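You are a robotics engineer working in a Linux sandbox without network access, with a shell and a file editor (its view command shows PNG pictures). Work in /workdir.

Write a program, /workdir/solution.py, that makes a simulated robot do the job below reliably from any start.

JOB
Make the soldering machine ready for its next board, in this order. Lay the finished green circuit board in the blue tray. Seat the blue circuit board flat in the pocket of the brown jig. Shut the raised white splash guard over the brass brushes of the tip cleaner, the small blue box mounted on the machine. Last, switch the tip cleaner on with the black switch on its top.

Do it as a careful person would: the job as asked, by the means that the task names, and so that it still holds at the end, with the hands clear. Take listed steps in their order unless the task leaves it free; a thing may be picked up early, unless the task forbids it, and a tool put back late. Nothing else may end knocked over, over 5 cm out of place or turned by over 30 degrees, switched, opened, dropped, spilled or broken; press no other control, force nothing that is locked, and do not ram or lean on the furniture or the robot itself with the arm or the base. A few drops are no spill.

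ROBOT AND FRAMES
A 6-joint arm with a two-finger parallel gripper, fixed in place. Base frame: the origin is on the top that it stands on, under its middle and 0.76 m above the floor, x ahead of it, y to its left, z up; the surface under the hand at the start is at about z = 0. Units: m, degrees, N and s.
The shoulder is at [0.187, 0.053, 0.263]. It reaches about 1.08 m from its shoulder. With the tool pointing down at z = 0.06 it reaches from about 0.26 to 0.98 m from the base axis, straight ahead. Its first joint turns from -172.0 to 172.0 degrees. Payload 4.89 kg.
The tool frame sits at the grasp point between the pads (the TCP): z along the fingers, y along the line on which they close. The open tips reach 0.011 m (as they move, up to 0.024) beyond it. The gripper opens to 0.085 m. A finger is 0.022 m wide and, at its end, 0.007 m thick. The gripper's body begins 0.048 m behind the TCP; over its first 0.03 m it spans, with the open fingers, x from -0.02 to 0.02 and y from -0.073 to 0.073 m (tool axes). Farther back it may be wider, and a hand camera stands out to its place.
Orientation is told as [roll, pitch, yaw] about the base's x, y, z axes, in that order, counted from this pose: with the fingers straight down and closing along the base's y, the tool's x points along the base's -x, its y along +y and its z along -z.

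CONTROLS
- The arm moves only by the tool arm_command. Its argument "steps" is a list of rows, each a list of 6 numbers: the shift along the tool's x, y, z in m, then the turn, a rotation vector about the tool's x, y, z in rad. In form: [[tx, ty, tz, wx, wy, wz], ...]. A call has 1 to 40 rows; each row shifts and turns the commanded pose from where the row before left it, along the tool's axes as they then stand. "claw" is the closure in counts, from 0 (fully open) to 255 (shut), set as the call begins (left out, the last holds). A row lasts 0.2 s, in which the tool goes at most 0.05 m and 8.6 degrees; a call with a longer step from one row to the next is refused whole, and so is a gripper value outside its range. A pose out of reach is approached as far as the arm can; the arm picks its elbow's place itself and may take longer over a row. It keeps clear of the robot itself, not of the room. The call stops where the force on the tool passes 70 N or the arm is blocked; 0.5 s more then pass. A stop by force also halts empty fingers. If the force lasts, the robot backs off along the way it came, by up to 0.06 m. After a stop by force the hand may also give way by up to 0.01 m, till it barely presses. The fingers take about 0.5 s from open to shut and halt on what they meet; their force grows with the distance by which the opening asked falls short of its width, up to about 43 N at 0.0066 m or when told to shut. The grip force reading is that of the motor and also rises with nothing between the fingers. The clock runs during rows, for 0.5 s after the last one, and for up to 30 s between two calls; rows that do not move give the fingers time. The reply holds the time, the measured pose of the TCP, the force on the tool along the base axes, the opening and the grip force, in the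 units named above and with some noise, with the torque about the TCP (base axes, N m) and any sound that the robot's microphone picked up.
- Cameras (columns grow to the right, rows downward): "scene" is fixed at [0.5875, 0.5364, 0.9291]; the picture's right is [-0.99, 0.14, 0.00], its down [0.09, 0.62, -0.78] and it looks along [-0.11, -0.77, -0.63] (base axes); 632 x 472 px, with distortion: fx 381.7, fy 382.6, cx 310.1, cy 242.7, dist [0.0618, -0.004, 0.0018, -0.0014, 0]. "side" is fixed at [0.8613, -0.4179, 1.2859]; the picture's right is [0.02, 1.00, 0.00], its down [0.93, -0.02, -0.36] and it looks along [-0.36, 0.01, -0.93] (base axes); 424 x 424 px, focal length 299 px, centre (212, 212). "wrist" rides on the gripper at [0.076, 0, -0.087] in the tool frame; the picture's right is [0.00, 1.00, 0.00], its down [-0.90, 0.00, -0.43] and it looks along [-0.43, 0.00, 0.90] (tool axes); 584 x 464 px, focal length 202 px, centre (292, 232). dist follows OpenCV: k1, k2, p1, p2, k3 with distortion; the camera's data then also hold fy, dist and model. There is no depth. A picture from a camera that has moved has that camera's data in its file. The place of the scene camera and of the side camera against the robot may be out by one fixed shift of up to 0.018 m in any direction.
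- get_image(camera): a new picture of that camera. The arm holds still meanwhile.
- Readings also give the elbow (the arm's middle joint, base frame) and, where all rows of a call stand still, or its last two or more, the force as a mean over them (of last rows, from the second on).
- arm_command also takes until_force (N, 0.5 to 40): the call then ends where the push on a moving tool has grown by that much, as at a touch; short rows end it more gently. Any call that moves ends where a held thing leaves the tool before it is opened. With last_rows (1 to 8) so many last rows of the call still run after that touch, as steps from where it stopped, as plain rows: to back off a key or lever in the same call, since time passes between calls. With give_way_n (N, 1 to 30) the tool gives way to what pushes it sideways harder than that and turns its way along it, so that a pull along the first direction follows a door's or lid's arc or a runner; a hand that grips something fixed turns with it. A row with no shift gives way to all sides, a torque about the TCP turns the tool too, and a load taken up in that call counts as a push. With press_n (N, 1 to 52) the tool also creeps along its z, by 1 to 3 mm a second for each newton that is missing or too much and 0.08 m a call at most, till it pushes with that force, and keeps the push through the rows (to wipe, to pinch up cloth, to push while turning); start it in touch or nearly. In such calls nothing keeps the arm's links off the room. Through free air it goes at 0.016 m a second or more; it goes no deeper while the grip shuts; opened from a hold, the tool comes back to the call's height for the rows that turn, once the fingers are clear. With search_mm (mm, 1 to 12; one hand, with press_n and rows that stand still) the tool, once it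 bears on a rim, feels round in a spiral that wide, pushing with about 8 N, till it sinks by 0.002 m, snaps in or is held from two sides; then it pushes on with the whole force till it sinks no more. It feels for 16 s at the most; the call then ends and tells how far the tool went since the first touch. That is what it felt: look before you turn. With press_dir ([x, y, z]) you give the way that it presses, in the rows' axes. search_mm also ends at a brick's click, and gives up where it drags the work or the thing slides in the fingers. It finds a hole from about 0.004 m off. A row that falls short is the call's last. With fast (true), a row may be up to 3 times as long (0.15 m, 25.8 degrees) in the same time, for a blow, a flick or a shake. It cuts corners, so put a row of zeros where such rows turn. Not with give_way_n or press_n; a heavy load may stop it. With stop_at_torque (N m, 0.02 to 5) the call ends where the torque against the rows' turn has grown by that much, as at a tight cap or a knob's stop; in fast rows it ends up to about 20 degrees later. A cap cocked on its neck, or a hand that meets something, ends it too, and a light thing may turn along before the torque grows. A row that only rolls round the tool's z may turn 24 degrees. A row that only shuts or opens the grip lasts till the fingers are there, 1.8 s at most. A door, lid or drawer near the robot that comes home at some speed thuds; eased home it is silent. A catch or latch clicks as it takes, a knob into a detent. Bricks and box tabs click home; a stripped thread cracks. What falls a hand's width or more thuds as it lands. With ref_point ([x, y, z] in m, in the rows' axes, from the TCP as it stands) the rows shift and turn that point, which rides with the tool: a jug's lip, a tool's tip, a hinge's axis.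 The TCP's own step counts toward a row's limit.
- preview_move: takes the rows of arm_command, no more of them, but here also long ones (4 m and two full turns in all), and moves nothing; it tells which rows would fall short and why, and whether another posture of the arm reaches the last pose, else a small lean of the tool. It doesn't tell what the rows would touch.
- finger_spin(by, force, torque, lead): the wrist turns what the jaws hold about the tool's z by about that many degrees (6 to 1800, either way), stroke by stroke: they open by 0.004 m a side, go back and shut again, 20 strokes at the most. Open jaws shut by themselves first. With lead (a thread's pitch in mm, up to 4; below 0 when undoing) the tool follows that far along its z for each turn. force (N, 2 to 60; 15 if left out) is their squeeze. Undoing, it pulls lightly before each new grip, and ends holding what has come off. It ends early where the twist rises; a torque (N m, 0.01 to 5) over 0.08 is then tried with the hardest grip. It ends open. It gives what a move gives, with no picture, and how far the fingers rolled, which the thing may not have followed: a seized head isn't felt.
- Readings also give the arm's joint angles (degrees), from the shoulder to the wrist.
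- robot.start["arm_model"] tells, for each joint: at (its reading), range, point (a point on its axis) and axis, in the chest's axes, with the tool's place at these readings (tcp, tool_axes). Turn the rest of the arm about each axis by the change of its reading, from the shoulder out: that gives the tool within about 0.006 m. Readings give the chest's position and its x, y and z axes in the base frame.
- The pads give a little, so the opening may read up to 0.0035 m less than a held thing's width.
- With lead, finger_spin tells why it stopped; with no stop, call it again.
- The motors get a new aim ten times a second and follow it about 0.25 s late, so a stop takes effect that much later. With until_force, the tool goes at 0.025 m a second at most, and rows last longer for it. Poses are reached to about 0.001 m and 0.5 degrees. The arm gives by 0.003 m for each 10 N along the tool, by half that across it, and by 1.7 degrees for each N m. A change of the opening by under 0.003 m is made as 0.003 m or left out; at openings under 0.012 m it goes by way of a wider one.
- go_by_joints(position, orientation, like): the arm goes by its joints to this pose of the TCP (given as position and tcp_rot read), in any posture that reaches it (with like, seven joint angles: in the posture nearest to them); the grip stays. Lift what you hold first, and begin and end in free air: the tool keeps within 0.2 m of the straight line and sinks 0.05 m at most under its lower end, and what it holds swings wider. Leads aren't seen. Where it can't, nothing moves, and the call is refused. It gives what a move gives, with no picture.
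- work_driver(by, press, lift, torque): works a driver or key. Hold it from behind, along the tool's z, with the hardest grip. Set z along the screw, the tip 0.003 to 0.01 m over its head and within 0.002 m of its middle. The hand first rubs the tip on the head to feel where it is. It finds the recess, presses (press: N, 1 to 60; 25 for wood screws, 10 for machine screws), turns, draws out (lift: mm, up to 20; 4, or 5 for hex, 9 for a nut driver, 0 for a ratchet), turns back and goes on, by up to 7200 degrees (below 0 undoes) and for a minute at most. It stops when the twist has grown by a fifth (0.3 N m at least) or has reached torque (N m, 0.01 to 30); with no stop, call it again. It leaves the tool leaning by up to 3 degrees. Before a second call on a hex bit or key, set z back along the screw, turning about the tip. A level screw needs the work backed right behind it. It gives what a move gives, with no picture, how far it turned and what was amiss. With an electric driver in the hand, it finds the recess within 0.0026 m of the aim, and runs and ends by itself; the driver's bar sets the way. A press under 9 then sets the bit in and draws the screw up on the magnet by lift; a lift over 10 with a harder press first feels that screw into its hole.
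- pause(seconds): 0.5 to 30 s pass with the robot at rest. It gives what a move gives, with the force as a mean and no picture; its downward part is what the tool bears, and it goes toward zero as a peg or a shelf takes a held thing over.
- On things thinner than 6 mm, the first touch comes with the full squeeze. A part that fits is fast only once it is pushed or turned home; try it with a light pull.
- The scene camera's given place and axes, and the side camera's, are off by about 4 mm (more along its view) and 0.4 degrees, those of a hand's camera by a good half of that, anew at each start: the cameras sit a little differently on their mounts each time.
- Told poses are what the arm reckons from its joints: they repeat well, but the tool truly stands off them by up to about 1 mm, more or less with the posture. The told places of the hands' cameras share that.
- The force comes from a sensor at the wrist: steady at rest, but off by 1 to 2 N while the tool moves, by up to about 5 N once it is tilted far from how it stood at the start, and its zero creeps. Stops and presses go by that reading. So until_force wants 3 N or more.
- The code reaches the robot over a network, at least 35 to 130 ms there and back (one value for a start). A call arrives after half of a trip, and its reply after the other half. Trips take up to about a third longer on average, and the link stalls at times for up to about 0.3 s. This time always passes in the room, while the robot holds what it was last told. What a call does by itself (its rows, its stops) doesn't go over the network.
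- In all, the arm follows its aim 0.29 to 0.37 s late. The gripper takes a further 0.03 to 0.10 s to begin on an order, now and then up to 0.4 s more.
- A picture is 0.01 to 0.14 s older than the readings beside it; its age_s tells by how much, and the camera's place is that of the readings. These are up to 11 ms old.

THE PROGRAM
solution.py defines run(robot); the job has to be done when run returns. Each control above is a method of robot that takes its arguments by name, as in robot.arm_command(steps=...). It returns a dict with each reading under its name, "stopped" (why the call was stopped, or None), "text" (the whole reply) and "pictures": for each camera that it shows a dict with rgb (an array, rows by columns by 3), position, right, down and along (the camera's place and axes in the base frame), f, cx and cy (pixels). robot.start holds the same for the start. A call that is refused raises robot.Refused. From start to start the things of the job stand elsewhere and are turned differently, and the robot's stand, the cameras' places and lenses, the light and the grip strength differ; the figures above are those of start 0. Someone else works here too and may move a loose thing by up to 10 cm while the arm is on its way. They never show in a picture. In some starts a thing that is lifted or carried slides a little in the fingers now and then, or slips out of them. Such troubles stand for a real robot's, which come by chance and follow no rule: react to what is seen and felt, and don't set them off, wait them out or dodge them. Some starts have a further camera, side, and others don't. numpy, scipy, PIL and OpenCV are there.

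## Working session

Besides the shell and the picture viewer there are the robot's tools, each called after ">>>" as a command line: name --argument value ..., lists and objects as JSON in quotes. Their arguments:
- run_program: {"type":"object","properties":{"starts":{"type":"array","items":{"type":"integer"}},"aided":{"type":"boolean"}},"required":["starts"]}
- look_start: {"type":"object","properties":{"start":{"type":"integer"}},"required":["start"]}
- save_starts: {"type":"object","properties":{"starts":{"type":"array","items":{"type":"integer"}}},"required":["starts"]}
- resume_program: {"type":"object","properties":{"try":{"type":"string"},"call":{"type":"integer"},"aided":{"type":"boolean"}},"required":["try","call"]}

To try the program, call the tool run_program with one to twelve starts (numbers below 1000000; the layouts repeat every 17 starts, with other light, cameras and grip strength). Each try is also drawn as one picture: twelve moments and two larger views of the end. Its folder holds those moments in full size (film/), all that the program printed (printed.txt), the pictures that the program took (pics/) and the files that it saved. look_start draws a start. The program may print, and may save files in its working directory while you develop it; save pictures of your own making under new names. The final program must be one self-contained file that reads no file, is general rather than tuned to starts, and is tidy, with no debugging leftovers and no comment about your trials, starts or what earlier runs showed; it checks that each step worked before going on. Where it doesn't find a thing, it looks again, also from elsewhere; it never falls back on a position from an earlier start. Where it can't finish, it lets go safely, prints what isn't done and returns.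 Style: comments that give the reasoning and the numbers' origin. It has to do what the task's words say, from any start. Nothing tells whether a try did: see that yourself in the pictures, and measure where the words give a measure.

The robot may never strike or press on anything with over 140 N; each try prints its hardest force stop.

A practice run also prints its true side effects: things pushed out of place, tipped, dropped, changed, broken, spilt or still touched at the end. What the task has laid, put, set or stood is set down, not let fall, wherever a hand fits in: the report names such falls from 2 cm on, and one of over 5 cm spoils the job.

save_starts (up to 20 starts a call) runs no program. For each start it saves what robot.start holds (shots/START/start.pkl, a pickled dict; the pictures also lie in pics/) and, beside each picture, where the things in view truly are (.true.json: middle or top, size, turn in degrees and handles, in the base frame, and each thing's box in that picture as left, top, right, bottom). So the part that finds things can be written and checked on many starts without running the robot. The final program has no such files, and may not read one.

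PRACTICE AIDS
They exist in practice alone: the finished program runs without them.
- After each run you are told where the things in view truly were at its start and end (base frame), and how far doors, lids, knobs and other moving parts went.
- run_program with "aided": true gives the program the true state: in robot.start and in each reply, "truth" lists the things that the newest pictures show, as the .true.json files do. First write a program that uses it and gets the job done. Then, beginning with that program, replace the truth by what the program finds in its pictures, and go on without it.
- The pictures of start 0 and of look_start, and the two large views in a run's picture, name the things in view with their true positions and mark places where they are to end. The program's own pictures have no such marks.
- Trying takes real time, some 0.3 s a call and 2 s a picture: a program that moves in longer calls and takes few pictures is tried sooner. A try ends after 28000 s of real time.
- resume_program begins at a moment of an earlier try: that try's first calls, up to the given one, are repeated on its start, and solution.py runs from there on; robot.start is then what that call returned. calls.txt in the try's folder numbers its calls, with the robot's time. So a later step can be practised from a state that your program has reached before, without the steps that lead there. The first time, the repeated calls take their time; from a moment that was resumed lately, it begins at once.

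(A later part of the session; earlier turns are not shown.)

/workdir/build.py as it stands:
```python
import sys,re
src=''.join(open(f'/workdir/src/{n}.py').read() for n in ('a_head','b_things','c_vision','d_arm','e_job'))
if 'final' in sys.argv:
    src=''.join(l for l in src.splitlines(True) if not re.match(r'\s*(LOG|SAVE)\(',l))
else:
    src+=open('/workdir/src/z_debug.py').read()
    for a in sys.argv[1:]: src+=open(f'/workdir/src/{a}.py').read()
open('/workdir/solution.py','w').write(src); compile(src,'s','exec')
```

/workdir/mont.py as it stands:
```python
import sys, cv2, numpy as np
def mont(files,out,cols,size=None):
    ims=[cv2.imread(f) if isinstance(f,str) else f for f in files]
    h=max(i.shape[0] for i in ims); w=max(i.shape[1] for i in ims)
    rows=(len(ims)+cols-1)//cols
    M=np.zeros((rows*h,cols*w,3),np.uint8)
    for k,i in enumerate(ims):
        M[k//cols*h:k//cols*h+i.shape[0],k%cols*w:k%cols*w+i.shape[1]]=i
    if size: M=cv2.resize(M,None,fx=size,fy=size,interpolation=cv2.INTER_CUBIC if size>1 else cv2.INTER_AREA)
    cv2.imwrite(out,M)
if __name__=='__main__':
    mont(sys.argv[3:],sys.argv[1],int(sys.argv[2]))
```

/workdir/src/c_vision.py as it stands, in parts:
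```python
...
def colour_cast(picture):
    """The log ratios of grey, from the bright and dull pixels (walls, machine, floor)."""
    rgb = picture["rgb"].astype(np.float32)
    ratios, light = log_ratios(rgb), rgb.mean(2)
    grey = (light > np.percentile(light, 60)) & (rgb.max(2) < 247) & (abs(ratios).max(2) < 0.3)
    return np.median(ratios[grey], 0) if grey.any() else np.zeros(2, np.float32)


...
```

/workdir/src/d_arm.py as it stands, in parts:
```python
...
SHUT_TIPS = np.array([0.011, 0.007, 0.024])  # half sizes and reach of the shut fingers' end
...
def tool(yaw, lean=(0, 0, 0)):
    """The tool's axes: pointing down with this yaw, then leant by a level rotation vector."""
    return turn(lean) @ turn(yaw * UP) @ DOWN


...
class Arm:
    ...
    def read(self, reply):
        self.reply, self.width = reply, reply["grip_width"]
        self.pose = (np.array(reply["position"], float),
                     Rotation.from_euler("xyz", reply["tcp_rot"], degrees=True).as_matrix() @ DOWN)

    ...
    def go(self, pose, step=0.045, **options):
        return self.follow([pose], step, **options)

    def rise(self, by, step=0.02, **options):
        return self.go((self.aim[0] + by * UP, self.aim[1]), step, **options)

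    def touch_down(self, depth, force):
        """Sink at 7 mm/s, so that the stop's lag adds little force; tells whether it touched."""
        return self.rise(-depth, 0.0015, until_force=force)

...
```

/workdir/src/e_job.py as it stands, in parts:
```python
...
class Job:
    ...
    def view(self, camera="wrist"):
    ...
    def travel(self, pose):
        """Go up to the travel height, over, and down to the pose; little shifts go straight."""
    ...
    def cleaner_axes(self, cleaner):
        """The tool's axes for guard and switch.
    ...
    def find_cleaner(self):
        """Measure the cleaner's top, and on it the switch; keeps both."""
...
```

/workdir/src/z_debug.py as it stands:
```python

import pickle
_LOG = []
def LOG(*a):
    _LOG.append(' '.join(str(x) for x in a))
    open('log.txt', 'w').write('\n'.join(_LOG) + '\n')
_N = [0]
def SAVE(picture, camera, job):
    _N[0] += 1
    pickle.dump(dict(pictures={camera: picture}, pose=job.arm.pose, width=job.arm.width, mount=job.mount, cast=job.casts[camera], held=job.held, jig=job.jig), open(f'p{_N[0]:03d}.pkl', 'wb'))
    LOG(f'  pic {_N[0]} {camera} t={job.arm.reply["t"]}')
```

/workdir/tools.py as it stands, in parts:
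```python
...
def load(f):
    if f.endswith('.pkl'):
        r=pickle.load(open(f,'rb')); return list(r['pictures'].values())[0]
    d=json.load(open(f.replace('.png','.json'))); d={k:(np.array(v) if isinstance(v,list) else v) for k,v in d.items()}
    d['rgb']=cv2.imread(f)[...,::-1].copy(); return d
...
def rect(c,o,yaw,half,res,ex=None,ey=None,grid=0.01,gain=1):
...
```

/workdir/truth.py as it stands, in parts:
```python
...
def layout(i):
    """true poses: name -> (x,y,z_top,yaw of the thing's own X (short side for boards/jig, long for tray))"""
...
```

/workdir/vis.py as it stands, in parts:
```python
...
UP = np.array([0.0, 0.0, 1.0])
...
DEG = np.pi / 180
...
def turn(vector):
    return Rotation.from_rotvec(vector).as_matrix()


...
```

View /workdir/v/a.png

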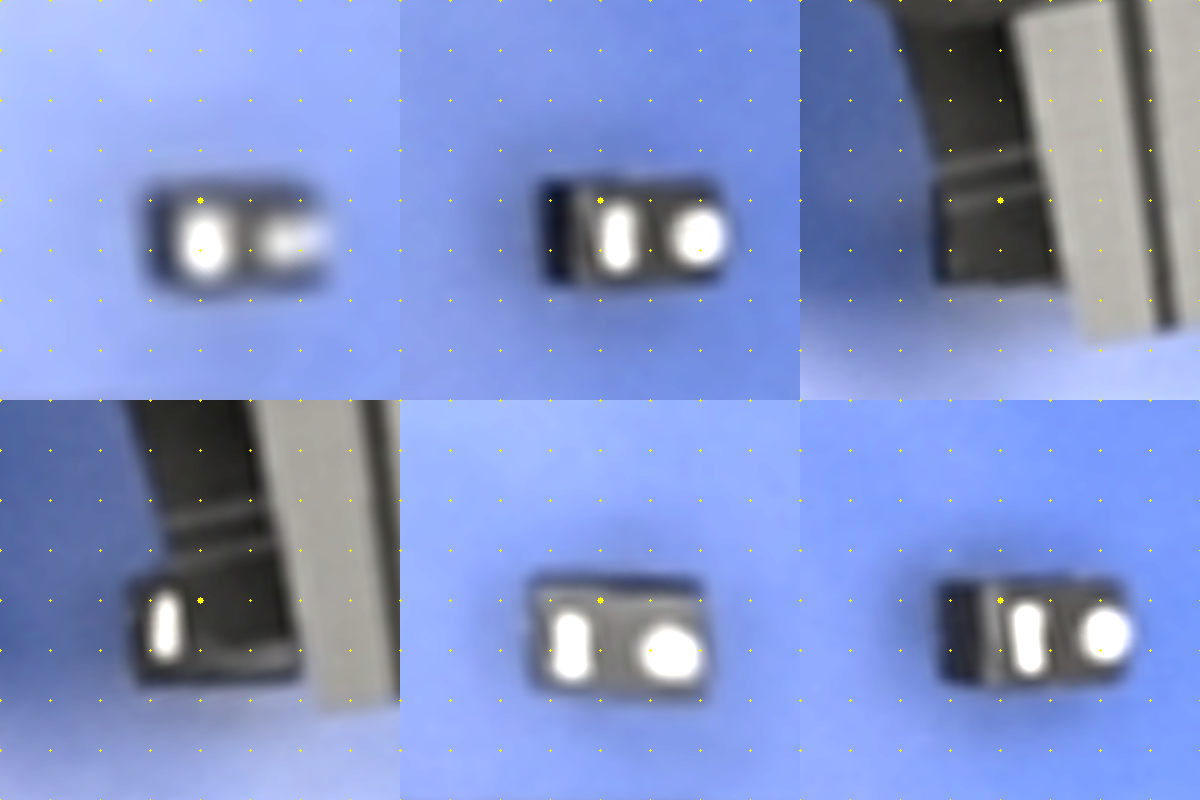

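```bash
cd /workdir && grep -n "" runs/010_start1/log.txt | sed -n '50,200p' | cut -c1-230; cat runs/010_start1/printed.txt | tail
```

```text
50:   move [0.4002 0.1545 0.0411] [0.1, -0.3, -45.2] err [-0.2  0.   0.1] [ 0.1 -0.   0.1]  [0.3, -0.1, -0.4] 0.072 []
51:   move [0.4001 0.1544 0.0264] [0.1, -0.2, -45.2] err [-0.2 -0.1  9.4] [0.1 0.1 0. ] stopped in row 13: the force on the tool changed by as much  [-0.3, 0.1, 0.4] 0.072 []
52:  tray touch True -0.0006
53:   grip 20 0.0788 0.0 []
54:   move [0.4002 0.1545 0.0379] [0.1, -0.2, -45.2] err [ 0.1  0.1 -0.5] [0. 0. 0.]  [0.2, 0.1, -0.6] 0.0788 []
55:   move [0.4001 0.1545 0.0885] [0.1, -0.3, -45.2] err [-0.   0.   0.3] [ 0.  -0.1 -0. ]  [-0.1, -0.2, -0.3] 0.0848 []
56:  pic 20 wrist t=61.2
57:  board 0.81 0.96 [0.4011 0.1541 0.0141] (array([0.4013, 0.1538, 0.0139]), array([ 0.32, -0.81, 44.86]))
58:  pic 21 scene t=61.2
59:  pic 22 wrist t=61.2
60:  pic 23 side t=61.2
61:   move [0.3994 0.1538 0.2896] [0.2, -0.3, -45.2] err [-0.7 -0.7 -0.4] [-0.1 -0.  -0. ]  [0.4, 0.5, -0.9] 0.0848 []
62:   move [0.5609 0.5025 0.3206] [0.0, -0.1, -41.5] err [1.1 0.2 0.6] [ 0.  -0.1  0.3]  [-0.6, 0.6, -0.5] 0.0848 []
63:  pic 24 wrist t=66.8
64:  spot blue board 0.87 [0.52  0.523 0.01 ]
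65:    fit [0.5189 0.5246 0.012 ] 110.5 0.75
66:   grip 8 0.0848 0.0 []
67:   move [0.5189 0.5244 0.2902] [0.1, -0.1, 20.7] err [-0.  -0.2  0.2] [-0.1 -0.1 -0.2]  [0.1, 0.0, 0.0] 0.0848 []
68:   move [0.5187 0.5247 0.0914] [0.1, 0.0, 20.6] err [-0.2  0.1  0.4] [-0.1  0.  -0.1]  [0.0, 0.3, 0.7] 0.0848 []
69:  pic 25 wrist t=72.8
70:  board 0.89 0.91 [0.5188 0.5237 0.01  ] (array([0.5193, 0.524 , 0.0101]), array([-1.0000e-01, -3.8000e-01,  1.1079e+02]))
71:   move [0.5195 0.524  0.0794] [0.1, 0.0, 20.6] err [ 0.2 -0.1  0.2] [-0.1 -0.   0.1]  [0.0, 0.1, -0.2] 0.0848 []
72:   move [0.5193 0.5242 0.0328] [0.1, 0.0, 20.6] err [ 0.   0.1 -0.4] [-0.1 -0.   0.1]  [0.1, -0.1, -0.1] 0.0848 []
73:  pic 26 wrist t=76.8
74:  board 0.89 0.9 [0.5191 0.5238 0.0098] (array([0.5191, 0.5239, 0.0103]), array([  0.22,   0.16, 110.77]))
75:   move [0.5193 0.5242 0.0186] [0.1, 0.0, 20.6] err [ 0.   0.1 -0.6] [-0.1 -0.   0.1]  [0.2, -0.1, 0.2] 0.0848 []
76:   grip 255 0.072 32.6 []
77:   move [0.5191 0.5244 0.0586] [0.2, 0.0, 20.8] err [-0.2  0.3 -0.3] [-0.1  0.  -0.1]  [0.1, -0.2, -1.0] 0.072 []
78:   move [0.5192 0.5244 0.2898] [0.2, 0.0, 20.8] err [ 0.   0.1 -0.2] [-0.1  0.  -0.1]  [0.0, -0.5, -0.9] 0.072 []
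79:   move [0.6935 0.3059 0.2911] [0.1, 0.1, -5.9] err [-70.  411.5   1.1] [  0.1   0.3 -39.1] stopped in row 8: the held thing left the tool; the commande [0.1, 0.4, -0.9] 0.0072 ['heard: thud']
80:SLIPPED
81:   move [0.6932 0.3057 0.3207] [0.0, 0.0, -5.9] err [-0.3 -0.2 -0.4] [ 0.1 -0.1 -0. ]  [-0.3, -0.1, -0.4] 0.0852 []
82:   move [0.7124 0.2654 0.4206] [0.0, -0.1, -64.0] err [-0.4  0.2  0.1] [-0.  -0.1 -0.2]  [0.0, 0.6, -0.4] 0.0852 []
83:  pic 27 wrist t=92.7
84:  spot blue board 0.85 [0.657 0.333 0.01 ]
85:    fit [0.6597 0.335  0.0142] 122.5 0.9
86:   grip 8 0.0823 0.0 []
87:   move [0.6604 0.3353 0.2913] [0.2, 0.2, 32.5] err [0.7 0.3 1.3] [-0.2  0.2  0. ]  [-0.4, -0.7, -0.5] 0.0823 []
88:   move [0.6603 0.335  0.093 ] [0.2, -0.1, 32.4] err [ 0.6  0.  -0.2] [-0.2 -0.1  0.1]  [-0.9, -0.3, 0.4] 0.0823 []
89:  pic 28 wrist t=99.9
90:  board 0.86 0.89 [0.6594 0.3337 0.0183] (array([0.6597, 0.3337, 0.0183]), array([  0.26, -15.61, 122.49]))
91:   move [0.6607 0.3316 0.0873] [15.6, 0.3, 32.5] err [-0.4 -0.   0.3] [0.  0.  0.1]  [0.7, 0.9, -0.6] 0.0823 []
92:   move [0.6609 0.3316 0.0416] [15.6, 0.3, 32.5] err [-0.2 -0.   0.6] [0.  0.  0.1]  [0.0, 0.8, -0.6] 0.0823 []
93:  pic 29 wrist t=104.2
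94:  board 0.78 0.86 [0.6595 0.3338 0.0175] (array([0.6599, 0.3338, 0.0178]), array([  0.15, -15.21, 122.49]))
95:   move [0.6613 0.3309 0.0275] [15.6, 0.3, 32.5] err [ 0.2 -0.7  0.5] [0.  0.  0.1]  [0.6, 0.8, -0.1] 0.0823 []
96:   grip 255 0.072 33.0 []
97:   move [0.661  0.331  0.0644] [15.6, 0.1, 32.5] err [-0.2 -0.3 -2.8] [ 0.  -0.2 -0. ] stopped in row 5: the held thing left the tool; the commande [0.2, 1.2, -0.4] 0.0103 []
98:SLIPPED
99:   move [0.6611 0.3312 0.0945] [15.6, 0.0, 32.5] err [0.1 0.2 0.1] [-0.  -0.1 -0. ]  [0.3, 0.9, -0.9] 0.0852 []
100:   move [0.6613 0.3312 0.2899] [15.6, 0.0, 32.4] err [ 0.2  0.1 -0.1] [-0.  -0.1  0.1]  [0.5, 0.8, -1.6] 0.0852 []
101:   move [0.6399 0.3709 0.3247] [0.1, 0.0, 119.1] err [0.5 0.3 0.4] [-0.1  0.  -0.3]  [-0.7, -0.4, -0.9] 0.0852 []
102:  pic 30 wrist t=118.2
103:  spot blue board 0.83 [0.655 0.34  0.01 ]
104:    fit [0.656  0.3391 0.0199] 123.2 0.79
105:   grip 8 0.0823 0.1 []
106:   move [0.656  0.3385 0.2894] [-0.2, 0.1, 33.1] err [-0.  -0.6 -0.6] [0.2 0.1 0.1]  [-0.3, 0.4, -0.5] 0.0823 []
107:   move [0.6561 0.3392 0.0984] [0.1, 0.1, 33.2] err [ 0.1  0.1 -0.5] [-0.1  0.1 -0. ]  [-0.8, -0.3, -0.2] 0.0823 []
108:  pic 31 wrist t=125.2
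109:  board 0.88 0.88 [0.6557 0.3375 0.0188] (array([0.6563, 0.3374, 0.0186]), array([  0.2 , -14.95, 123.99]))
110:   move [0.658  0.3359 0.0873] [14.7, 0.3, 34.1] err [ 0.4  0.4 -0. ] [ 0.3  0.1 -0. ]  [-0.3, 0.8, -0.5] 0.0823 []
111:   move [0.6573 0.3357 0.0417] [15.0, 0.2, 34.1] err [-0.3  0.2  0.4] [-0.   0.  -0.1]  [0.5, 0.5, -0.5] 0.0823 []
112:  pic 32 wrist t=129.3
113:  board 0.78 0.88 [0.6563 0.3374 0.0179] (array([0.6566, 0.3374, 0.0181]), array([  0.66, -15.36, 124.06]))
114:   move [0.657  0.3357 0.0269] [15.0, 0.2, 34.1] err [-0.6  0.2 -0.4] [-0.   0.  -0.1]  [0.0, 0.8, 0.6] 0.0823 []
115:   grip 255 0.072 32.8 []
116:   move [0.6572 0.3357 0.0675] [15.0, 0.2, 34.1] err [-0.1  0.1  0.4] [-0.  0. -0.]  [0.3, 0.8, -1.1] 0.072 []
117:   move [0.6572 0.3354 0.2895] [15.0, 0.2, 34.1] err [-0.  -0.3 -0.5] [-0.  0. -0.]  [0.4, 0.7, -1.2] 0.072 []
118:   move [0.7389 0.1537 0.2894] [6.9, 5.0, -0.1] err [-24.3 258.5  -0.6] [ -5.1   7.7 -44.6] stopped in row 6: the held thing left the tool; the commande [0.7, 0.6, -0.4] 0.0 ['heard: thud']
119:SLIPPED
120:   move [0.7389 0.1537 0.32  ] [6.8, 4.9, -0.1] err [0.  0.  0.6] [ 0.1 -0.1 -0. ]  [-0.4, 0.7, -0.6] 0.0852 []
121:   move [0.7488 0.1092 0.4202] [0.0, 0.1, -77.4] err [-0.  -0.5 -0.3] [-0.   0.1  0.1]  [0.3, 0.7, -0.6] 0.0852 []
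122:  pic 33 wrist t=145.6
123:  spot blue board 0.85 [0.742 0.265 0.01 ]
124:    fit [0.7402 0.2641 0.0161] 135.7 0.78
125:   grip 8 0.0852 0.0 []
126:   move [0.7402 0.2644 0.2896] [0.0, 0.1, -134.4] err [ 0.   0.3 -0.4] [-0.   0.1  0.1]  [0.0, -0.2, 0.0] 0.0852 []
127:   move [0.7395 0.264  0.0951] [-0.1, 0.1, -134.4] err [-0.7 -0.1 -0. ] [0.1 0.1 0.1]  [0.6, 0.4, 0.3] 0.0852 []
128:  pic 34 wrist t=151.6
129:  board 0.92 0.86 [0.7404 0.2648 0.0103] (array([0.7408, 0.265 , 0.011 ]), array([ -0.52,  -0.25, 135.76]))
130:   move [0.7413 0.2655 0.0807] [0.3, -0.4, -134.0] err [0.5 0.5 1.1] [-0.3 -0.4 -0.2]  [1.1, 0.9, 2.6] 0.0828 []
131:   move [0.7408 0.2663 0.0792] [0.2, -0.6, -133.4] err [ 0.   1.3 45.6] [-0.2 -0.6 -0.8] stopped in row 3: the force on the tool changed by as much a [2.1, 2.9, -0.7] 0.0823 []
132:   move [0.7404 0.2646 0.139 ] [0.1, -0.2, -133.9] err [-0.4 -1.7 -0.2] [0.1 0.4 0.5]  [0.1, 0.1, -0.8] 0.0823 []
133:   move [0.7399 0.2634 0.2901] [0.1, -0.2, -133.9] err [-0.7 -2.   0.1] [0.1 0.2 0.3]  [-0.2, -0.4, -0.7] 0.0823 []
134:   move [0.7466 0.2176 0.32  ] [0.1, 0.2, -69.1] err [-0.8 -1.   0. ] [-0.1  0.2  0.3]  [0.0, -0.4, -0.8] 0.0823 []
135:  pic 35 wrist t=160.5
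136:  spot blue board 0.85 [0.74  0.264 0.01 ]
137:    fit [0.7401 0.2651 0.0152] 135.7 0.78
138:   grip 8 0.0823 0.1 []
139:   move [0.7396 0.2647 0.2901] [-0.1, -0.1, -134.3] err [-0.5 -0.4  0.1] [ 0.1 -0.1 -0. ]  [-0.1, -0.9, 0.3] 0.0823 []
140:   move [0.7405 0.2652 0.0941] [-0.1, -0.1, -134.3] err [ 0.4  0.1 -0.1] [ 0.1 -0.1 -0. ]  [-0.4, 0.2, 0.2] 0.0823 []
141:  pic 36 wrist t=166.7
142:  board 0.91 0.88 [0.7403 0.2649 0.0105] (array([0.7406, 0.265 , 0.0114]), array([4.0000e-02, 5.5000e-01, 1.3582e+02]))
143:   move [0.7414 0.2652 0.0819] [0.2, 0.0, -134.1] err [0.8 0.3 1.7] [-0.2  0.  -0.1]  [0.5, 2.0, 2.8] 0.0823 []
144:   move [0.7415 0.2659 0.0809] [0.1, -0.2, -133.9] err [ 0.9  1.  46.7] [-0.1 -0.2 -0.3] stopped in row 2: the force on the tool changed by as much a [1.8, 2.5, -0.9] 0.0823 []
145:   move [0.7405 0.2647 0.1412] [0.1, 0.3, -134.4] err [-1.  -1.2  0.3] [-0.   0.5  0.5]  [-0.3, -0.1, -0.5] 0.0823 []
146:   move [0.7401 0.2639 0.2897] [0.1, 0.3, -134.4] err [-0.9 -1.4 -0.3] [-0.   0.2  0.3]  [-0.2, -0.3, -0.6] 0.0823 []
147:   move [0.7468 0.219  0.3199] [0.2, 0.4, -68.9] err [-0.3 -0.5 -0.1] [-0.2  0.4  0.2]  [-0.3, -0.2, -0.7] 0.0823 []
148:  pic 37 wrist t=174.9
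149:  spot blue board 0.86 [0.74  0.265 0.01 ]
150:    fit [0.7398 0.2652 0.0152] 135.7 0.75
151:   grip 8 0.0823 0.0 []
152:   move [0.74   0.2645 0.2904] [-0.1, -0.3, -134.3] err [ 0.2 -0.7  0.4] [ 0.1 -0.3 -0. ]  [0.2, -0.8, 0.2] 0.0823 []
153:   move [0.7403 0.2643 0.0941] [-0.2, 0.0, -134.3] err [ 0.5 -0.9 -0.1] [ 0.2 -0.  -0. ]  [0.4, -0.4, -0.3] 0.0823 []
154:  pic 38 wrist t=181.1
155:  board 0.91 0.84 [0.7404 0.2646 0.0103] (array([0.7408, 0.2648, 0.0109]), array([ -0.6 ,  -0.34, 135.7 ]))
156:   move [0.7414 0.2654 0.0813] [0.3, -0.1, -134.0] err [0.7 0.7 1.8] [-0.3 -0.1 -0.2]  [0.8, 2.2, 3.1] 0.0823 []
157:   move [0.7416 0.2659 0.0797] [0.4, -0.2, -133.7] err [ 0.9  1.2 46.2] [-0.4 -0.2 -0.5] stopped in row 2: the force on the tool changed by as much a [3.2, 2.5, -0.7] 0.0823 []
158:   move [0.7406 0.2644 0.1401] [0.3, 0.1, -134.3] err [-1.  -1.5  0.4] [0.1 0.3 0.6]  [-0.5, -0.2, -0.1] 0.0823 []
159:   move [0.7404 0.2644 0.2905] [0.3, 0.1, -134.3] err [-0.7 -0.7  0.5] [0.1 0.1 0.3]  [-0.3, 0.1, -1.1] 0.0823 []
Done: measure the machine.
Done: lay the green board in the blue tray.
Stopped: the blue board is not seated. Not done: seat the blue board in the jig; shut the splash guard; switch the tip cleaner on.
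```

View /workdir/runs/010_start1/film.png

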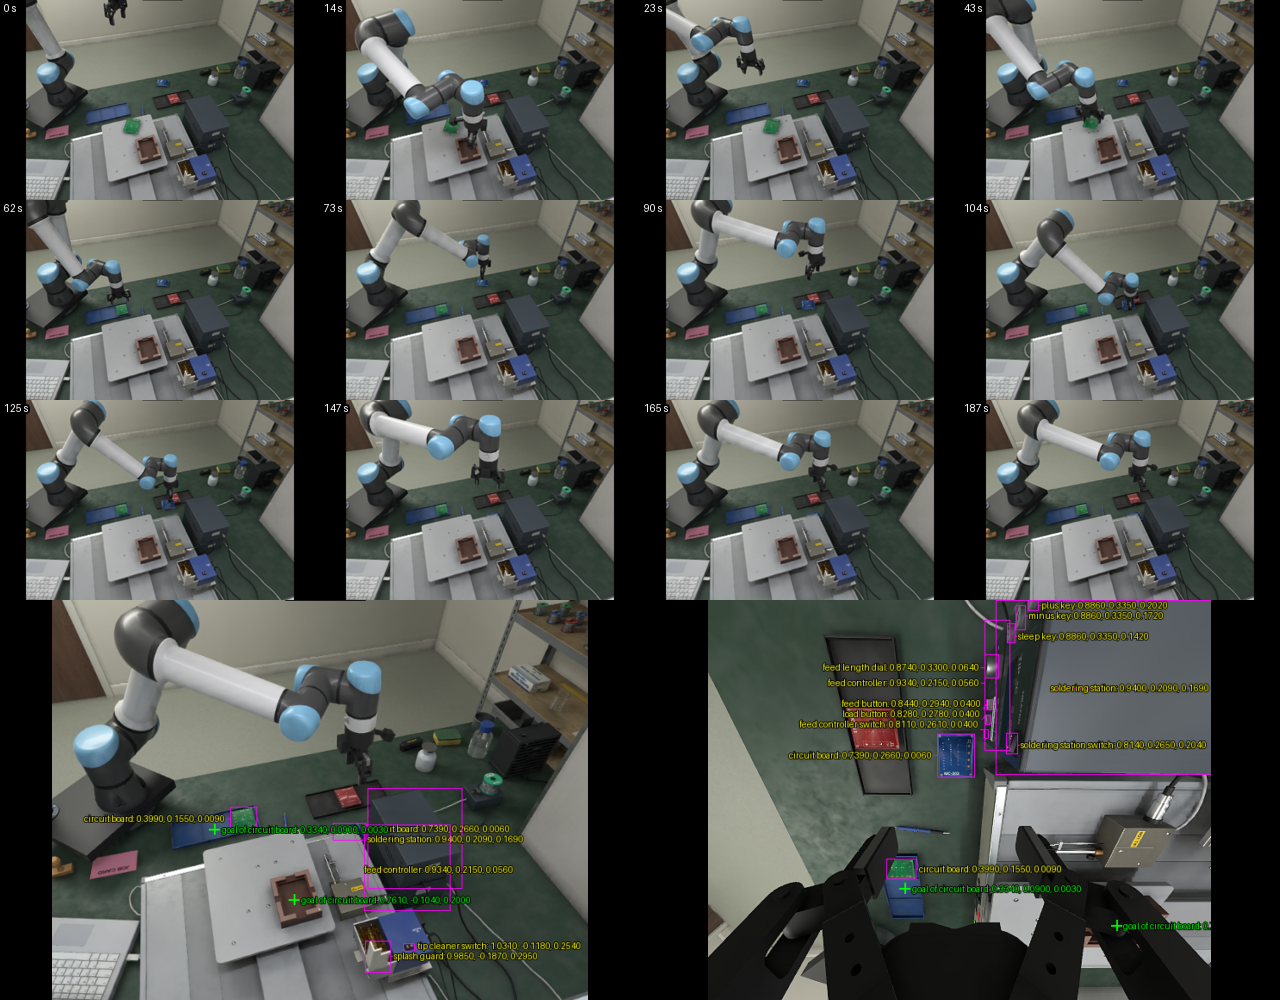

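```bash
cd /workdir && grep -n "" runs/010_start1/log.txt | sed -n '25,50p' | cut -c1-200; for d in runs/00*; do echo $d $(grep -c "" $d/printed.txt) $(grep -il "left the tool" $d/printed.txt); done; ls runs/010_start1/pics | head -50 | tr '\n' ' '
```

```text
25:  pic 14 wrist t=22.3
26:  pic 15 side t=22.3
27:   move [0.6264 0.0238 0.4203] [0.3, 0.3, 87.8] err [ 0.7 -0.2 -0.2] [-0.3  0.3  0.1]  [-0.5, 0.6, -0.2] 0.0852 []
28:  pic 16 wrist t=25.6
29:  spot green board 0.81 [ 0.621 -0.024  0.19 ]
30:    fit [ 0.6209 -0.0241  0.186 ] 17.5 0.86
31:   grip 8 0.0852 0.1 []
32:   move [ 0.6211 -0.0243  0.2884] [-0.1, 0.2, -72.5] err [ 0.2 -0.2 -1.6] [ 0.1  0.2 -0. ]  [-0.3, 0.1, -0.3] 0.0852 []
33:   move [ 0.6211 -0.0236  0.2647] [0.0, 0.2, -72.4] err [ 0.2  0.5 -0.3] [ 0.   0.2 -0.1]  [-0.5, 0.2, 0.4] 0.0852 []
34:  pic 17 wrist t=33.6
35:  board 0.8 0.83 [ 0.621  -0.0253  0.1872] (array([ 0.6208, -0.0243,  0.1909]), array([ 0.38, -0.22, 17.38]))
36:   move [ 0.6212 -0.024   0.2592] [0.0, 0.2, -72.4] err [ 0.3  0.3 -0.4] [ 0.   0.2 -0.2]  [-0.2, 0.3, 0.4] 0.0852 []
37:   move [ 0.6213 -0.0239  0.2132] [0.0, -0.1, -72.8] err [ 0.4  0.4 -0.4] [ 0.  -0.1  0.2]  [-0.4, 0.6, -0.1] 0.0852 []
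38:  pic 18 wrist t=37.6
39:  board 0.69 0.84 [ 0.6208 -0.0254  0.189 ] (array([ 0.6208, -0.0249,  0.1903]), array([ 0.31, -0.11, 17.25]))
40:   move [ 0.6214 -0.0238  0.1994] [0.0, -0.1, -72.8] err [ 0.5  0.5 -0.2] [ 0.  -0.1  0.2]  [0.0, 0.5, 0.1] 0.0852 []
41:   grip 255 0.072 33.0 []
42:   move [ 0.6214 -0.0237  0.239 ] [0.0, -0.2, -72.8] err [ 0.3  0.4 -0.5] [ 0.  -0.2  0.1]  [-0.2, 0.0, -1.1] 0.072 []
43:   move [ 0.6209 -0.0239  0.2899] [0.0, -0.2, -72.8] err [-0.4 -0.  -0.1] [ 0.  -0.1  0. ]  [-0.5, 0.1, -0.8] 0.072 []
44:   move [0.4008 0.1534 0.29  ] [0.1, -0.2, -44.8] err [-0.7 -1.2  0. ] [-0.1  0.  -0.3]  [0.1, -0.3, 0.1] 0.072 []
45:   move [0.4013 0.1551 0.1032] [0.2, -0.3, -44.7] err [-0.2  0.5  0.1] [-0.2 -0.1 -0.4]  [0.2, -0.3, 0.2] 0.072 []
46:  pic 19 wrist t=49.7
47:  board 0.62 0.84 [0.4023 0.1546 0.0897] None
48:  held [-1.   0.3 13.5] [ -0.3   0.2 -90. ]
49:  tray [0.337  0.0897 0.012 ] 44.89 0.84 0.091
50:   move [0.4002 0.1545 0.0411] [0.1, -0.3, -45.2] err [-0.2  0.   0.1] [ 0.1 -0.   0.1]  [0.3, -0.1, -0.4] 0.072 []
runs/002_start0 37
runs/003_start12 85
runs/004_start0 76
runs/005_start0 44
runs/008_start1 153
runs/008_start12 149
runs/009_start3 60
runs/009_start5 60
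runs/009_start6 60
000_scene.json 000_scene.png 000_side.json 000_side.png 000_wrist.json 000_wrist.png 001_scene.json 001_scene.png 002_wrist.json 002_wrist.png 003_side.json 003_side.png 005_wrist.json 005_wrist.png 008_wrist.json 008_wrist.png 010_wrist.json 010_wrist.png 013_wrist.json 013_wrist.png 015_wrist.json 015_wrist.png 016_scene.json 016_scene.png 017_wrist.json 017_wrist.png 018_side.json 018_side.png 020_wrist.json 020_wrist.png 021_scene.json 021_scene.png 022_wrist.json 022_wrist.png 023_side.json 023_side.png 025_wrist.json 025_wrist.png 030_wrist.json 030_wrist.png 033_wrist.json 033_wrist.png 043_wrist.json 043_wrist.png 050_wrist.json 050_wrist.png 051_scene.json 051_scene.png 052_wrist.json 052_wrist.png 
```

```bash
cd /workdir && cat truth.py; cat > /tmp/a.py <<'E'
import sys; sys.path.insert(0,'/workdir')
import json,glob,numpy as np
names={}
for i in range(17):
    T={}
    for s in range(i,57,17):
        for f in glob.glob(f'shots/{s}/pics/*.true.json'):
            d=json.load(open(f))
            for t in (d if isinstance(d,list) else d.get('things',d)):
                p=t.get('centre') or t.get('top')
                T[(t['name'],round(p[0],1),round(p[1],1))]=t
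    jig=[t for k,t in T.items() if k[0]=='jig pocket'][0]
    a=np.radians(jig['yaw']+180); R=np.array([[np.cos(a),-np.sin(a)],[np.sin(a),np.cos(a)]])
    o=np.array(jig['top'][:2])
    out=[f'{i:2d} yaw {np.degrees(a):4.0f} base {np.round(-o@R,2)}']
    for k,t in sorted(T.items()):
        p=np.array(t.get('centre') or t.get('top'))
        if k[0] in('circuit board','blue board tray'): out.append(f"{k[0][:9]} {np.round((p[:2]-o)@R,2)} z{p[2]:.2f} {(t['yaw']-np.degrees(a)+90)%180-90:.0f}")
        names.setdefault(k[0],np.round(np.r_[(p[:2]-o)@R,p[2]],3).tolist()+[t.get('size')])
    print(' | '.join(out))
for k,v in names.items(): print(k,v)
E
python /tmp/a.py
```

```text
import pickle, json, glob
import numpy as np
def layout(i):
    """true poses: name -> (x,y,z_top,yaw of the thing's own X (short side for boards/jig, long for tray))"""
    out={}
    for j in range(i%17,57,17):
        for f in sorted(glob.glob(f'/workdir/shots/{j}/pics/*.true.json')):
            for t in json.load(open(f))['things']:
                n=t['name']; c=t.get('centre',t.get('top'))
                if n=='circuit board': out['green' if c[2]>.1 else 'blue']=(c[0],c[1],c[2]+.004,np.radians(t['yaw']))
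                if n=='blue board tray': out['tray']=(c[0],c[1],.005,np.radians(t['yaw']+180))
                if n=='jig pocket': out['jig']=(c[0],c[1],.212,np.radians(t['yaw']+180))
    x,y,z,a=out['jig']; c,s=np.cos(a),np.sin(a)
    out['cleaner']=(x+c*.185+s*.173,y+s*.185-c*.173,.252,a)
    return {k:np.array(v) for k,v in out.items()}
HALF={'green':(.036,.044),'blue':(.036,.044),'tray':(.14,.056),'jig':(.047,.0567),'cleaner':(.0394,.0474)}
 0 yaw    0 base [-0.46  0.61] | blue boar [-0.17  0.43] z0.00 0 | circuit b [0.01 0.16] z0.19 86 | circuit b [0.25 0.65] z0.01 75
 1 yaw   45 base [-0.46  0.61] | blue boar [-0.16  0.44] z0.00 0 | circuit b [0.27 0.62] z0.01 66 | circuit b [-0.04  0.16] z0.19 -28
 2 yaw   45 base [-0.46  0.61] | blue boar [-0.16  0.46] z0.00 0 | circuit b [0.03 0.63] z0.01 40 | circuit b [-0.14 -0.06] z0.19 -85
 3 yaw   45 base [-0.46  0.61] | blue boar [-0.13  0.38] z0.00 0 | circuit b [0.02 0.6 ] z0.01 -15 | circuit b [-0.07  0.13] z0.19 63
 4 yaw    0 base [-0.46  0.61] | blue boar [-0.22  0.38] z0.00 0 | circuit b [-0.04  0.15] z0.19 28 | circuit b [0.21 0.65] z0.01 58
 5 yaw  360 base [-0.46  0.61] | blue boar [-0.16  0.43] z0.00 0 | circuit b [-0.13  0.17] z0.19 89 | circuit b [0.12 0.64] z0.01 -84
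 6 yaw  135 base [0.44 0.61] | blue boar [-0.16  0.44] z0.00 0 | circuit b [0.01 0.64] z0.01 57 | circuit b [-0.14  0.09] z0.19 -72
 7 yaw    0 base [-0.46  0.61] | blue boar [-0.17  0.47] z0.00 0 | circuit b [-0.05  0.15] z0.19 36 | circuit b [0.32 0.62] z0.01 -46
 8 yaw  360 base [-0.46  0.61] | blue boar [-0.23  0.38] z0.00 0 | circuit b [-0.06  0.15] z0.19 -88 | circuit b [0.32 0.5 ] z0.01 63
 9 yaw   45 base [-0.36  0.61] | blue boar [-0.11  0.38] z0.00 0 | circuit b [0.13 0.67] z0.01 -12 | circuit b [-0.13  0.09] z0.19 75
10 yaw   45 base [-0.46  0.61] | blue boar [-0.16  0.45] z0.00 0 | circuit b [0.2  0.66] z0.01 68 | circuit b [-0.07  0.14] z0.19 81
11 yaw  360 base [-0.41  0.61] | blue boar [-0.19  0.38] z0.00 0 | circuit b [-0.03  0.16] z0.19 -41 | circuit b [0.07 0.51] z0.01 7
12 yaw  135 base [0.39 0.56] | blue boar [-0.23  0.38] z0.00 0 | circuit b [-0.03  0.66] z0.01 77 | circuit b [-0.15  0.16] z0.19 31
13 yaw   45 base [-0.46  0.61] | blue boar [-0.16  0.42] z0.00 0 | circuit b [0.34 0.56] z0.01 -48 | circuit b [-0.11 -0.02] z0.19 -89
14 yaw   45 base [-0.46  0.61] | blue boar [-0.13  0.38] z0.00 0 | circuit b [-0.13  0.08] z0.19 -36 | circuit b [0.39 0.61] z0.01 -48
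15 yaw   45 base [-0.46  0.61] | blue boar [-0.16  0.5 ] z0.00 0 | circuit b [0.11 0.66] z0.01 53 | circuit b [-0.11 -0.01] z0.19 -78
16 yaw    0 base [-0.46  0.61] | blue boar [-0.17  0.45] z0.00 0 | circuit b [-0.08  0.12] z0.19 -85 | circuit b [0.37 0.59] z0.01 -73
blue board tray [-0.165, 0.434, 0.003, [0.272, 0.106]]
circuit board [0.01, 0.156, 0.186, [0.072, 0.088, 0.012]]
jig pocket [0.0, 0.0, 0.2, [0.074, 0.09]]
sliding table [-0.065, 0.059, 0.169, None]
splash guard [0.099, -0.217, 0.295, None]
tip cleaner switch [0.18, -0.2, 0.254, None]
board jig [0.0, 0.0, 0.196, [0.095, 0.114, 0.032]]
soldering station [0.348, 0.096, 0.169, [0.145, 0.243, 0.112]]
soldering iron [0.164, 0.038, 0.145, [0.138, 0.198, 0.04]]
soldering station switch [0.298, 0.223, 0.204, None]
```

```bash
cd /workdir && cat > /tmp/a.py <<'E'
import sys,os; sys.path.insert(0,'/workdir')
from tools import *
from truth import layout
ims=[]
for s in range(57):
    f=f'shots/{s}/pics/000_side.png'
    if os.path.exists(f) and s%17 not in [k%17 for k,_ in ims]:
        L=layout(s); j=L['jig']; a=j[3]; R=np.array([[np.cos(a),-np.sin(a)],[np.sin(a),np.cos(a)]])
        o=np.r_[j[:2]+R@[0.05,0.35],0.0]
        im=rect(load(f),o,np.degrees(a),0.55,0.0025,grid=0.1,gain=1.3)
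        cv2.putText(im,str(s),(5,20),0,.7,(0,0,255),2)
        ims.append((s,im))
print([k for k,_ in ims])
mont([i for _,i in ims][:12],'v/a.png',4)
E
python /tmp/a.py
```

```text
[0, 1, 2, 3, 4, 5, 6, 7, 8, 9, 10, 11, 12, 13, 14, 15, 16]
```

View /workdir/v/a.png

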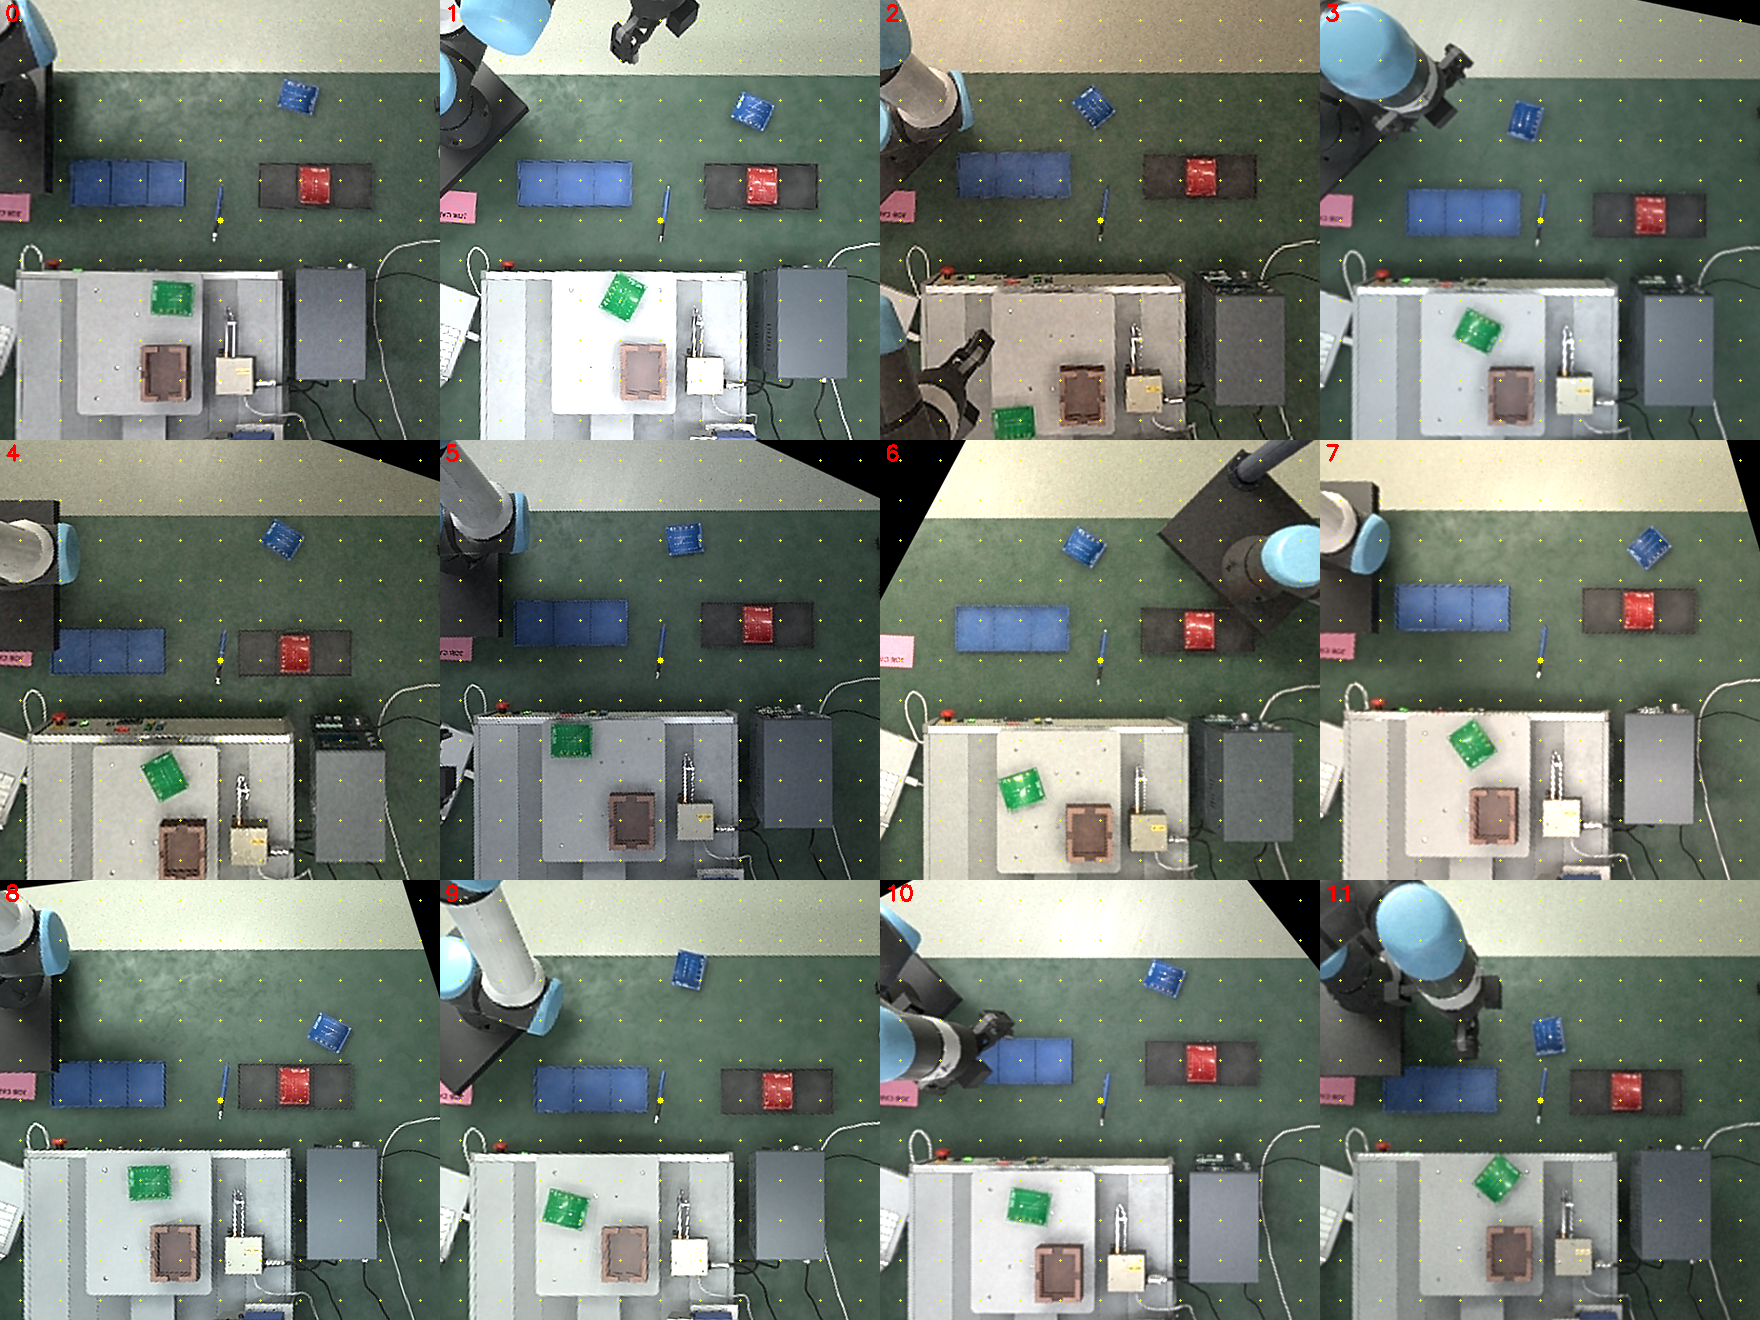

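```bash
cd /workdir && cat > src/x1.py <<'E'

def run(robot):
    job=Job(robot); arm=job.arm
    job.casts={'wrist':colour_cast(robot.start['pictures']['wrist'])}
    job.mount=np.array([-3.6,-2.3,-4.1,-2.2,6.8,1.2,13.2])*1e-3
    job.jig=(np.array([.466,-.6101,.212]),turn(.21*DEG*UP))
    def sw():
        r=robot.get_image(camera='wrist'); return [t['now'] for t in r['truth'] if 'switch' in t['name'] and 'cleaner' in t['name']]
    robot.pause(seconds=.5)
    job.find_cleaner()
    axes=job.cleaner_axes(job.cleaner); M=job.cleaner[1]
    LOG('switch',job.switch)
    corner=min((axes@(SHUT_TIPS*(x,y,1)) for x in (1,-1) for y in (1,-1)),key=lambda c:c[2])
    look=(job.switch+M@(-.015,.04,.06),axes)
    arm.go(look); arm.read(robot.pause(seconds=.5)); job.view()
    for x,d in ((-.0045,(-.5,0,-.87)),):
        d=M@d; p=job.switch+M@(x,0,.003)-corner
        arm.go((p-.03*d,axes),.03); arm.go((p-.006*d,axes),.01)
        arm.go((p+.012*d,axes),.0012,until_force=7)
        LOG(M.T@(arm.pose[0]+corner-job.switch),sw())
        arm.rise(.03); LOG(sw())
        arm.go(look); arm.read(robot.pause(seconds=.5)); job.view()
    # ribs
    arm.rise(.1)
    job.travel((np.array([.304,-.177,.05]),tool(-np.pi/2)))
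    for x in (0,-.045,-.091):
        arm.go((np.array([.305+x,-.177,.042]),tool(-np.pi/2)))
        arm.touch_down(.025,3); LOG('tip z',x,arm.pose[0][2]-.024)
        arm.rise(.02)
    arm.rise(.1)
E
python build.py x1; sed -n '80,88p' runs/010_start0/calls.txt
```

```text
80 114.7 s arm_command
81 117.2 s arm_command
82 125.7 s arm_command
83 128.5 s arm_command
84 129.8 s arm_command
85 131.1 s arm_command
86 131.3 s get_image
87 133.1 s arm_command
88 134.3 s arm_command
```

>>> resume_program --try "010_start0" --call 86 --aided true

```text
start 0: the program crashed; ended at 137 s after 8 calls; force stops 0; side effects: none; picture: runs/011_start0/film.png
truly, at the start (base frame, m): circuit board middle [0.475, -0.456, 0.186], turned -94.0 degrees; blue board tray top [0.3, -0.178, 0.003], turned -180.0 degrees; circuit board middle [0.719, 0.035, 0.006], turned 75.0 degrees; jig pocket top [0.465, -0.612, 0.2], turned -180.0 degrees; splash guard middle [0.564, -0.829, 0.295], turned to 90.0 degrees (shut 0.0, open 105.0); tip cleaner switch middle [0.645, -0.812, 0.254], turned to -12.0 degrees (shut -12.0, open 12.0)
truly, at the end (base frame, m): circuit board middle [0.396, -0.178, 0.009], turned 180.0 degrees; blue board tray top [0.304, -0.178, 0.003], turned -180.0 degrees; circuit board middle [0.465, -0.612, 0.206], turned -1.0 degrees; jig pocket top [0.465, -0.612, 0.2], turned 180.0 degrees; splash guard middle [0.564, -0.793, 0.253], turned to -0.0 degrees (shut 0.0, open 105.0); tip cleaner switch middle [0.645, -0.812, 0.254], turned to -12.0 degrees (shut -12.0, open 12.0); left brass roller brush middle [0.598, -0.784, 0.233], turned to 0.0 degrees (shut 0.0, open 360.0); right brass roller brush middle [0.574, -0.784,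 0.233], turned to 0.0 degrees (shut 0.0, open 360.0); soldering iron middle [0.629, -0.574, 0.145], turned 180.0 degrees; dross tray middle [0.579, -0.784, 0.202], turned -180.0 degrees; board jig middle [0.465, -0.612, 0.196], turned 180.0 degrees; soldering station middle [0.812, -0.517, 0.169], turned 180.0 degrees; soldering station switch middle [0.763, -0.389, 0.204], turned to -12.0 degrees (shut -12.0, open 12.0); sliding table middle [0.4, -0.553, 0.169], slid to 0.0 (shut 0.0, open 0.38); station cord middle [0.769, -0.652, 0.086]; feed controller middle [0.812, -0.509, 0.056], turned -180.0 degrees
truly, parts that move: splash guard turns from 0 (shut) to 105 (open) degrees: 90 at the start, -0 to 90 on the way, -0 at the end; tip cleaner switch turns from -12 (shut) to 12 (open) degrees: -12 at the start, -12 to -12 on the way, -12 at the end; sliding table slides from 0 (shut) to 380 (open) mm: 0 at the start, 0 to 0 on the way, 0 at the end; right brass roller brush turns from 0 (shut) to 360 (open) degrees: 0 at the start, 0 to 0 on the way, 0 at the end; left brass roller brush turns from 0 (shut) to 360 (open) degrees: 0 at the start, 0 to 0 on the way, 0 at the end; soldering station switch turns from -12 (shut) to 12 (open) degrees: -12 at the start, -12 to -12 on the way, -12 at the end; red emergency stop slides from 0 (shut) to 6 (open) mm: 0 at the start, 0 to 0 on the way, 0 at the end; dispenser dish slides from 0 (shut) to 8 (open) mm: -0 at the start, -0 to -0 on the way, -0 at the end
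Traceback (most recent call last):
  File "solution.py", line 966, in run
    job.find_cleaner()
    ~~~~~~~~~~~~~~~~^^
  File "solution.py", line 857, in find_cleaner
    raise Trouble("the tip cleaner is nowhere to be seen")
<run_path>.Trouble: the tip cleaner is nowhere to be seen
```

```bash
cd /workdir && cat runs/011_start0/log.txt | cut -c1-200; wc -l solution.py; cat > /tmp/a.py <<'E'
import sys; sys.path.insert(0,'/workdir')
from tools import *
mont([load(f'runs/011_start0/p00{i}.pkl')['rgb'][...,::-1].copy() for i in (1,2,3)],'v/a.png',3)
E
python /tmp/a.py
```

```text
   move [ 0.6126 -0.7008  0.4119] [-21.4, 31.5, 89.9] err [-0.2 -0.2 -0.1] [0. 0. 0.]  [-1.0, -0.1, 1.3] 0.0 []
   move [ 0.6123 -0.7029  0.4118] [-21.4, 31.5, 90.4] err [-0.  -0.3 -0.2] [ 0.1 -0.1 -0.1]  [-1.1, -0.4, 1.4] 0.0 []
  pic 1 wrist t=134.3
  cleaner 0.91 0.68 [ 186.5 -171.8   40. ] 0.48 [ -5.  -27.    2.5]
   move [ 0.6116 -0.6527  0.4117] [-21.6, 31.8, 90.3] err [-0.6 -0.1 -0.3] [ 0.2  0.2 -0.2]  [-0.9, -0.3, 1.9] 0.0 []
  pic 2 wrist t=135.7
  cleaner 0.85 0.76 [ 186.3 -171.8   40. ] 0.48 [ -4.5 -26.5   2.5]
   move [ 0.6522 -0.6019  0.4419] [-21.5, 31.7, 90.3] err [ 0.2  0.5 -0.1] [ 0.1  0.1 -0.1]  [-1.0, -0.4, 1.9] 0.0 []
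  pic 3 wrist t=137.0
  cleaner 0.75 0.99 [ 186.5 -171.    40. ] 0.45 [ -5.  -27.5   2.5]
986 solution.py
```

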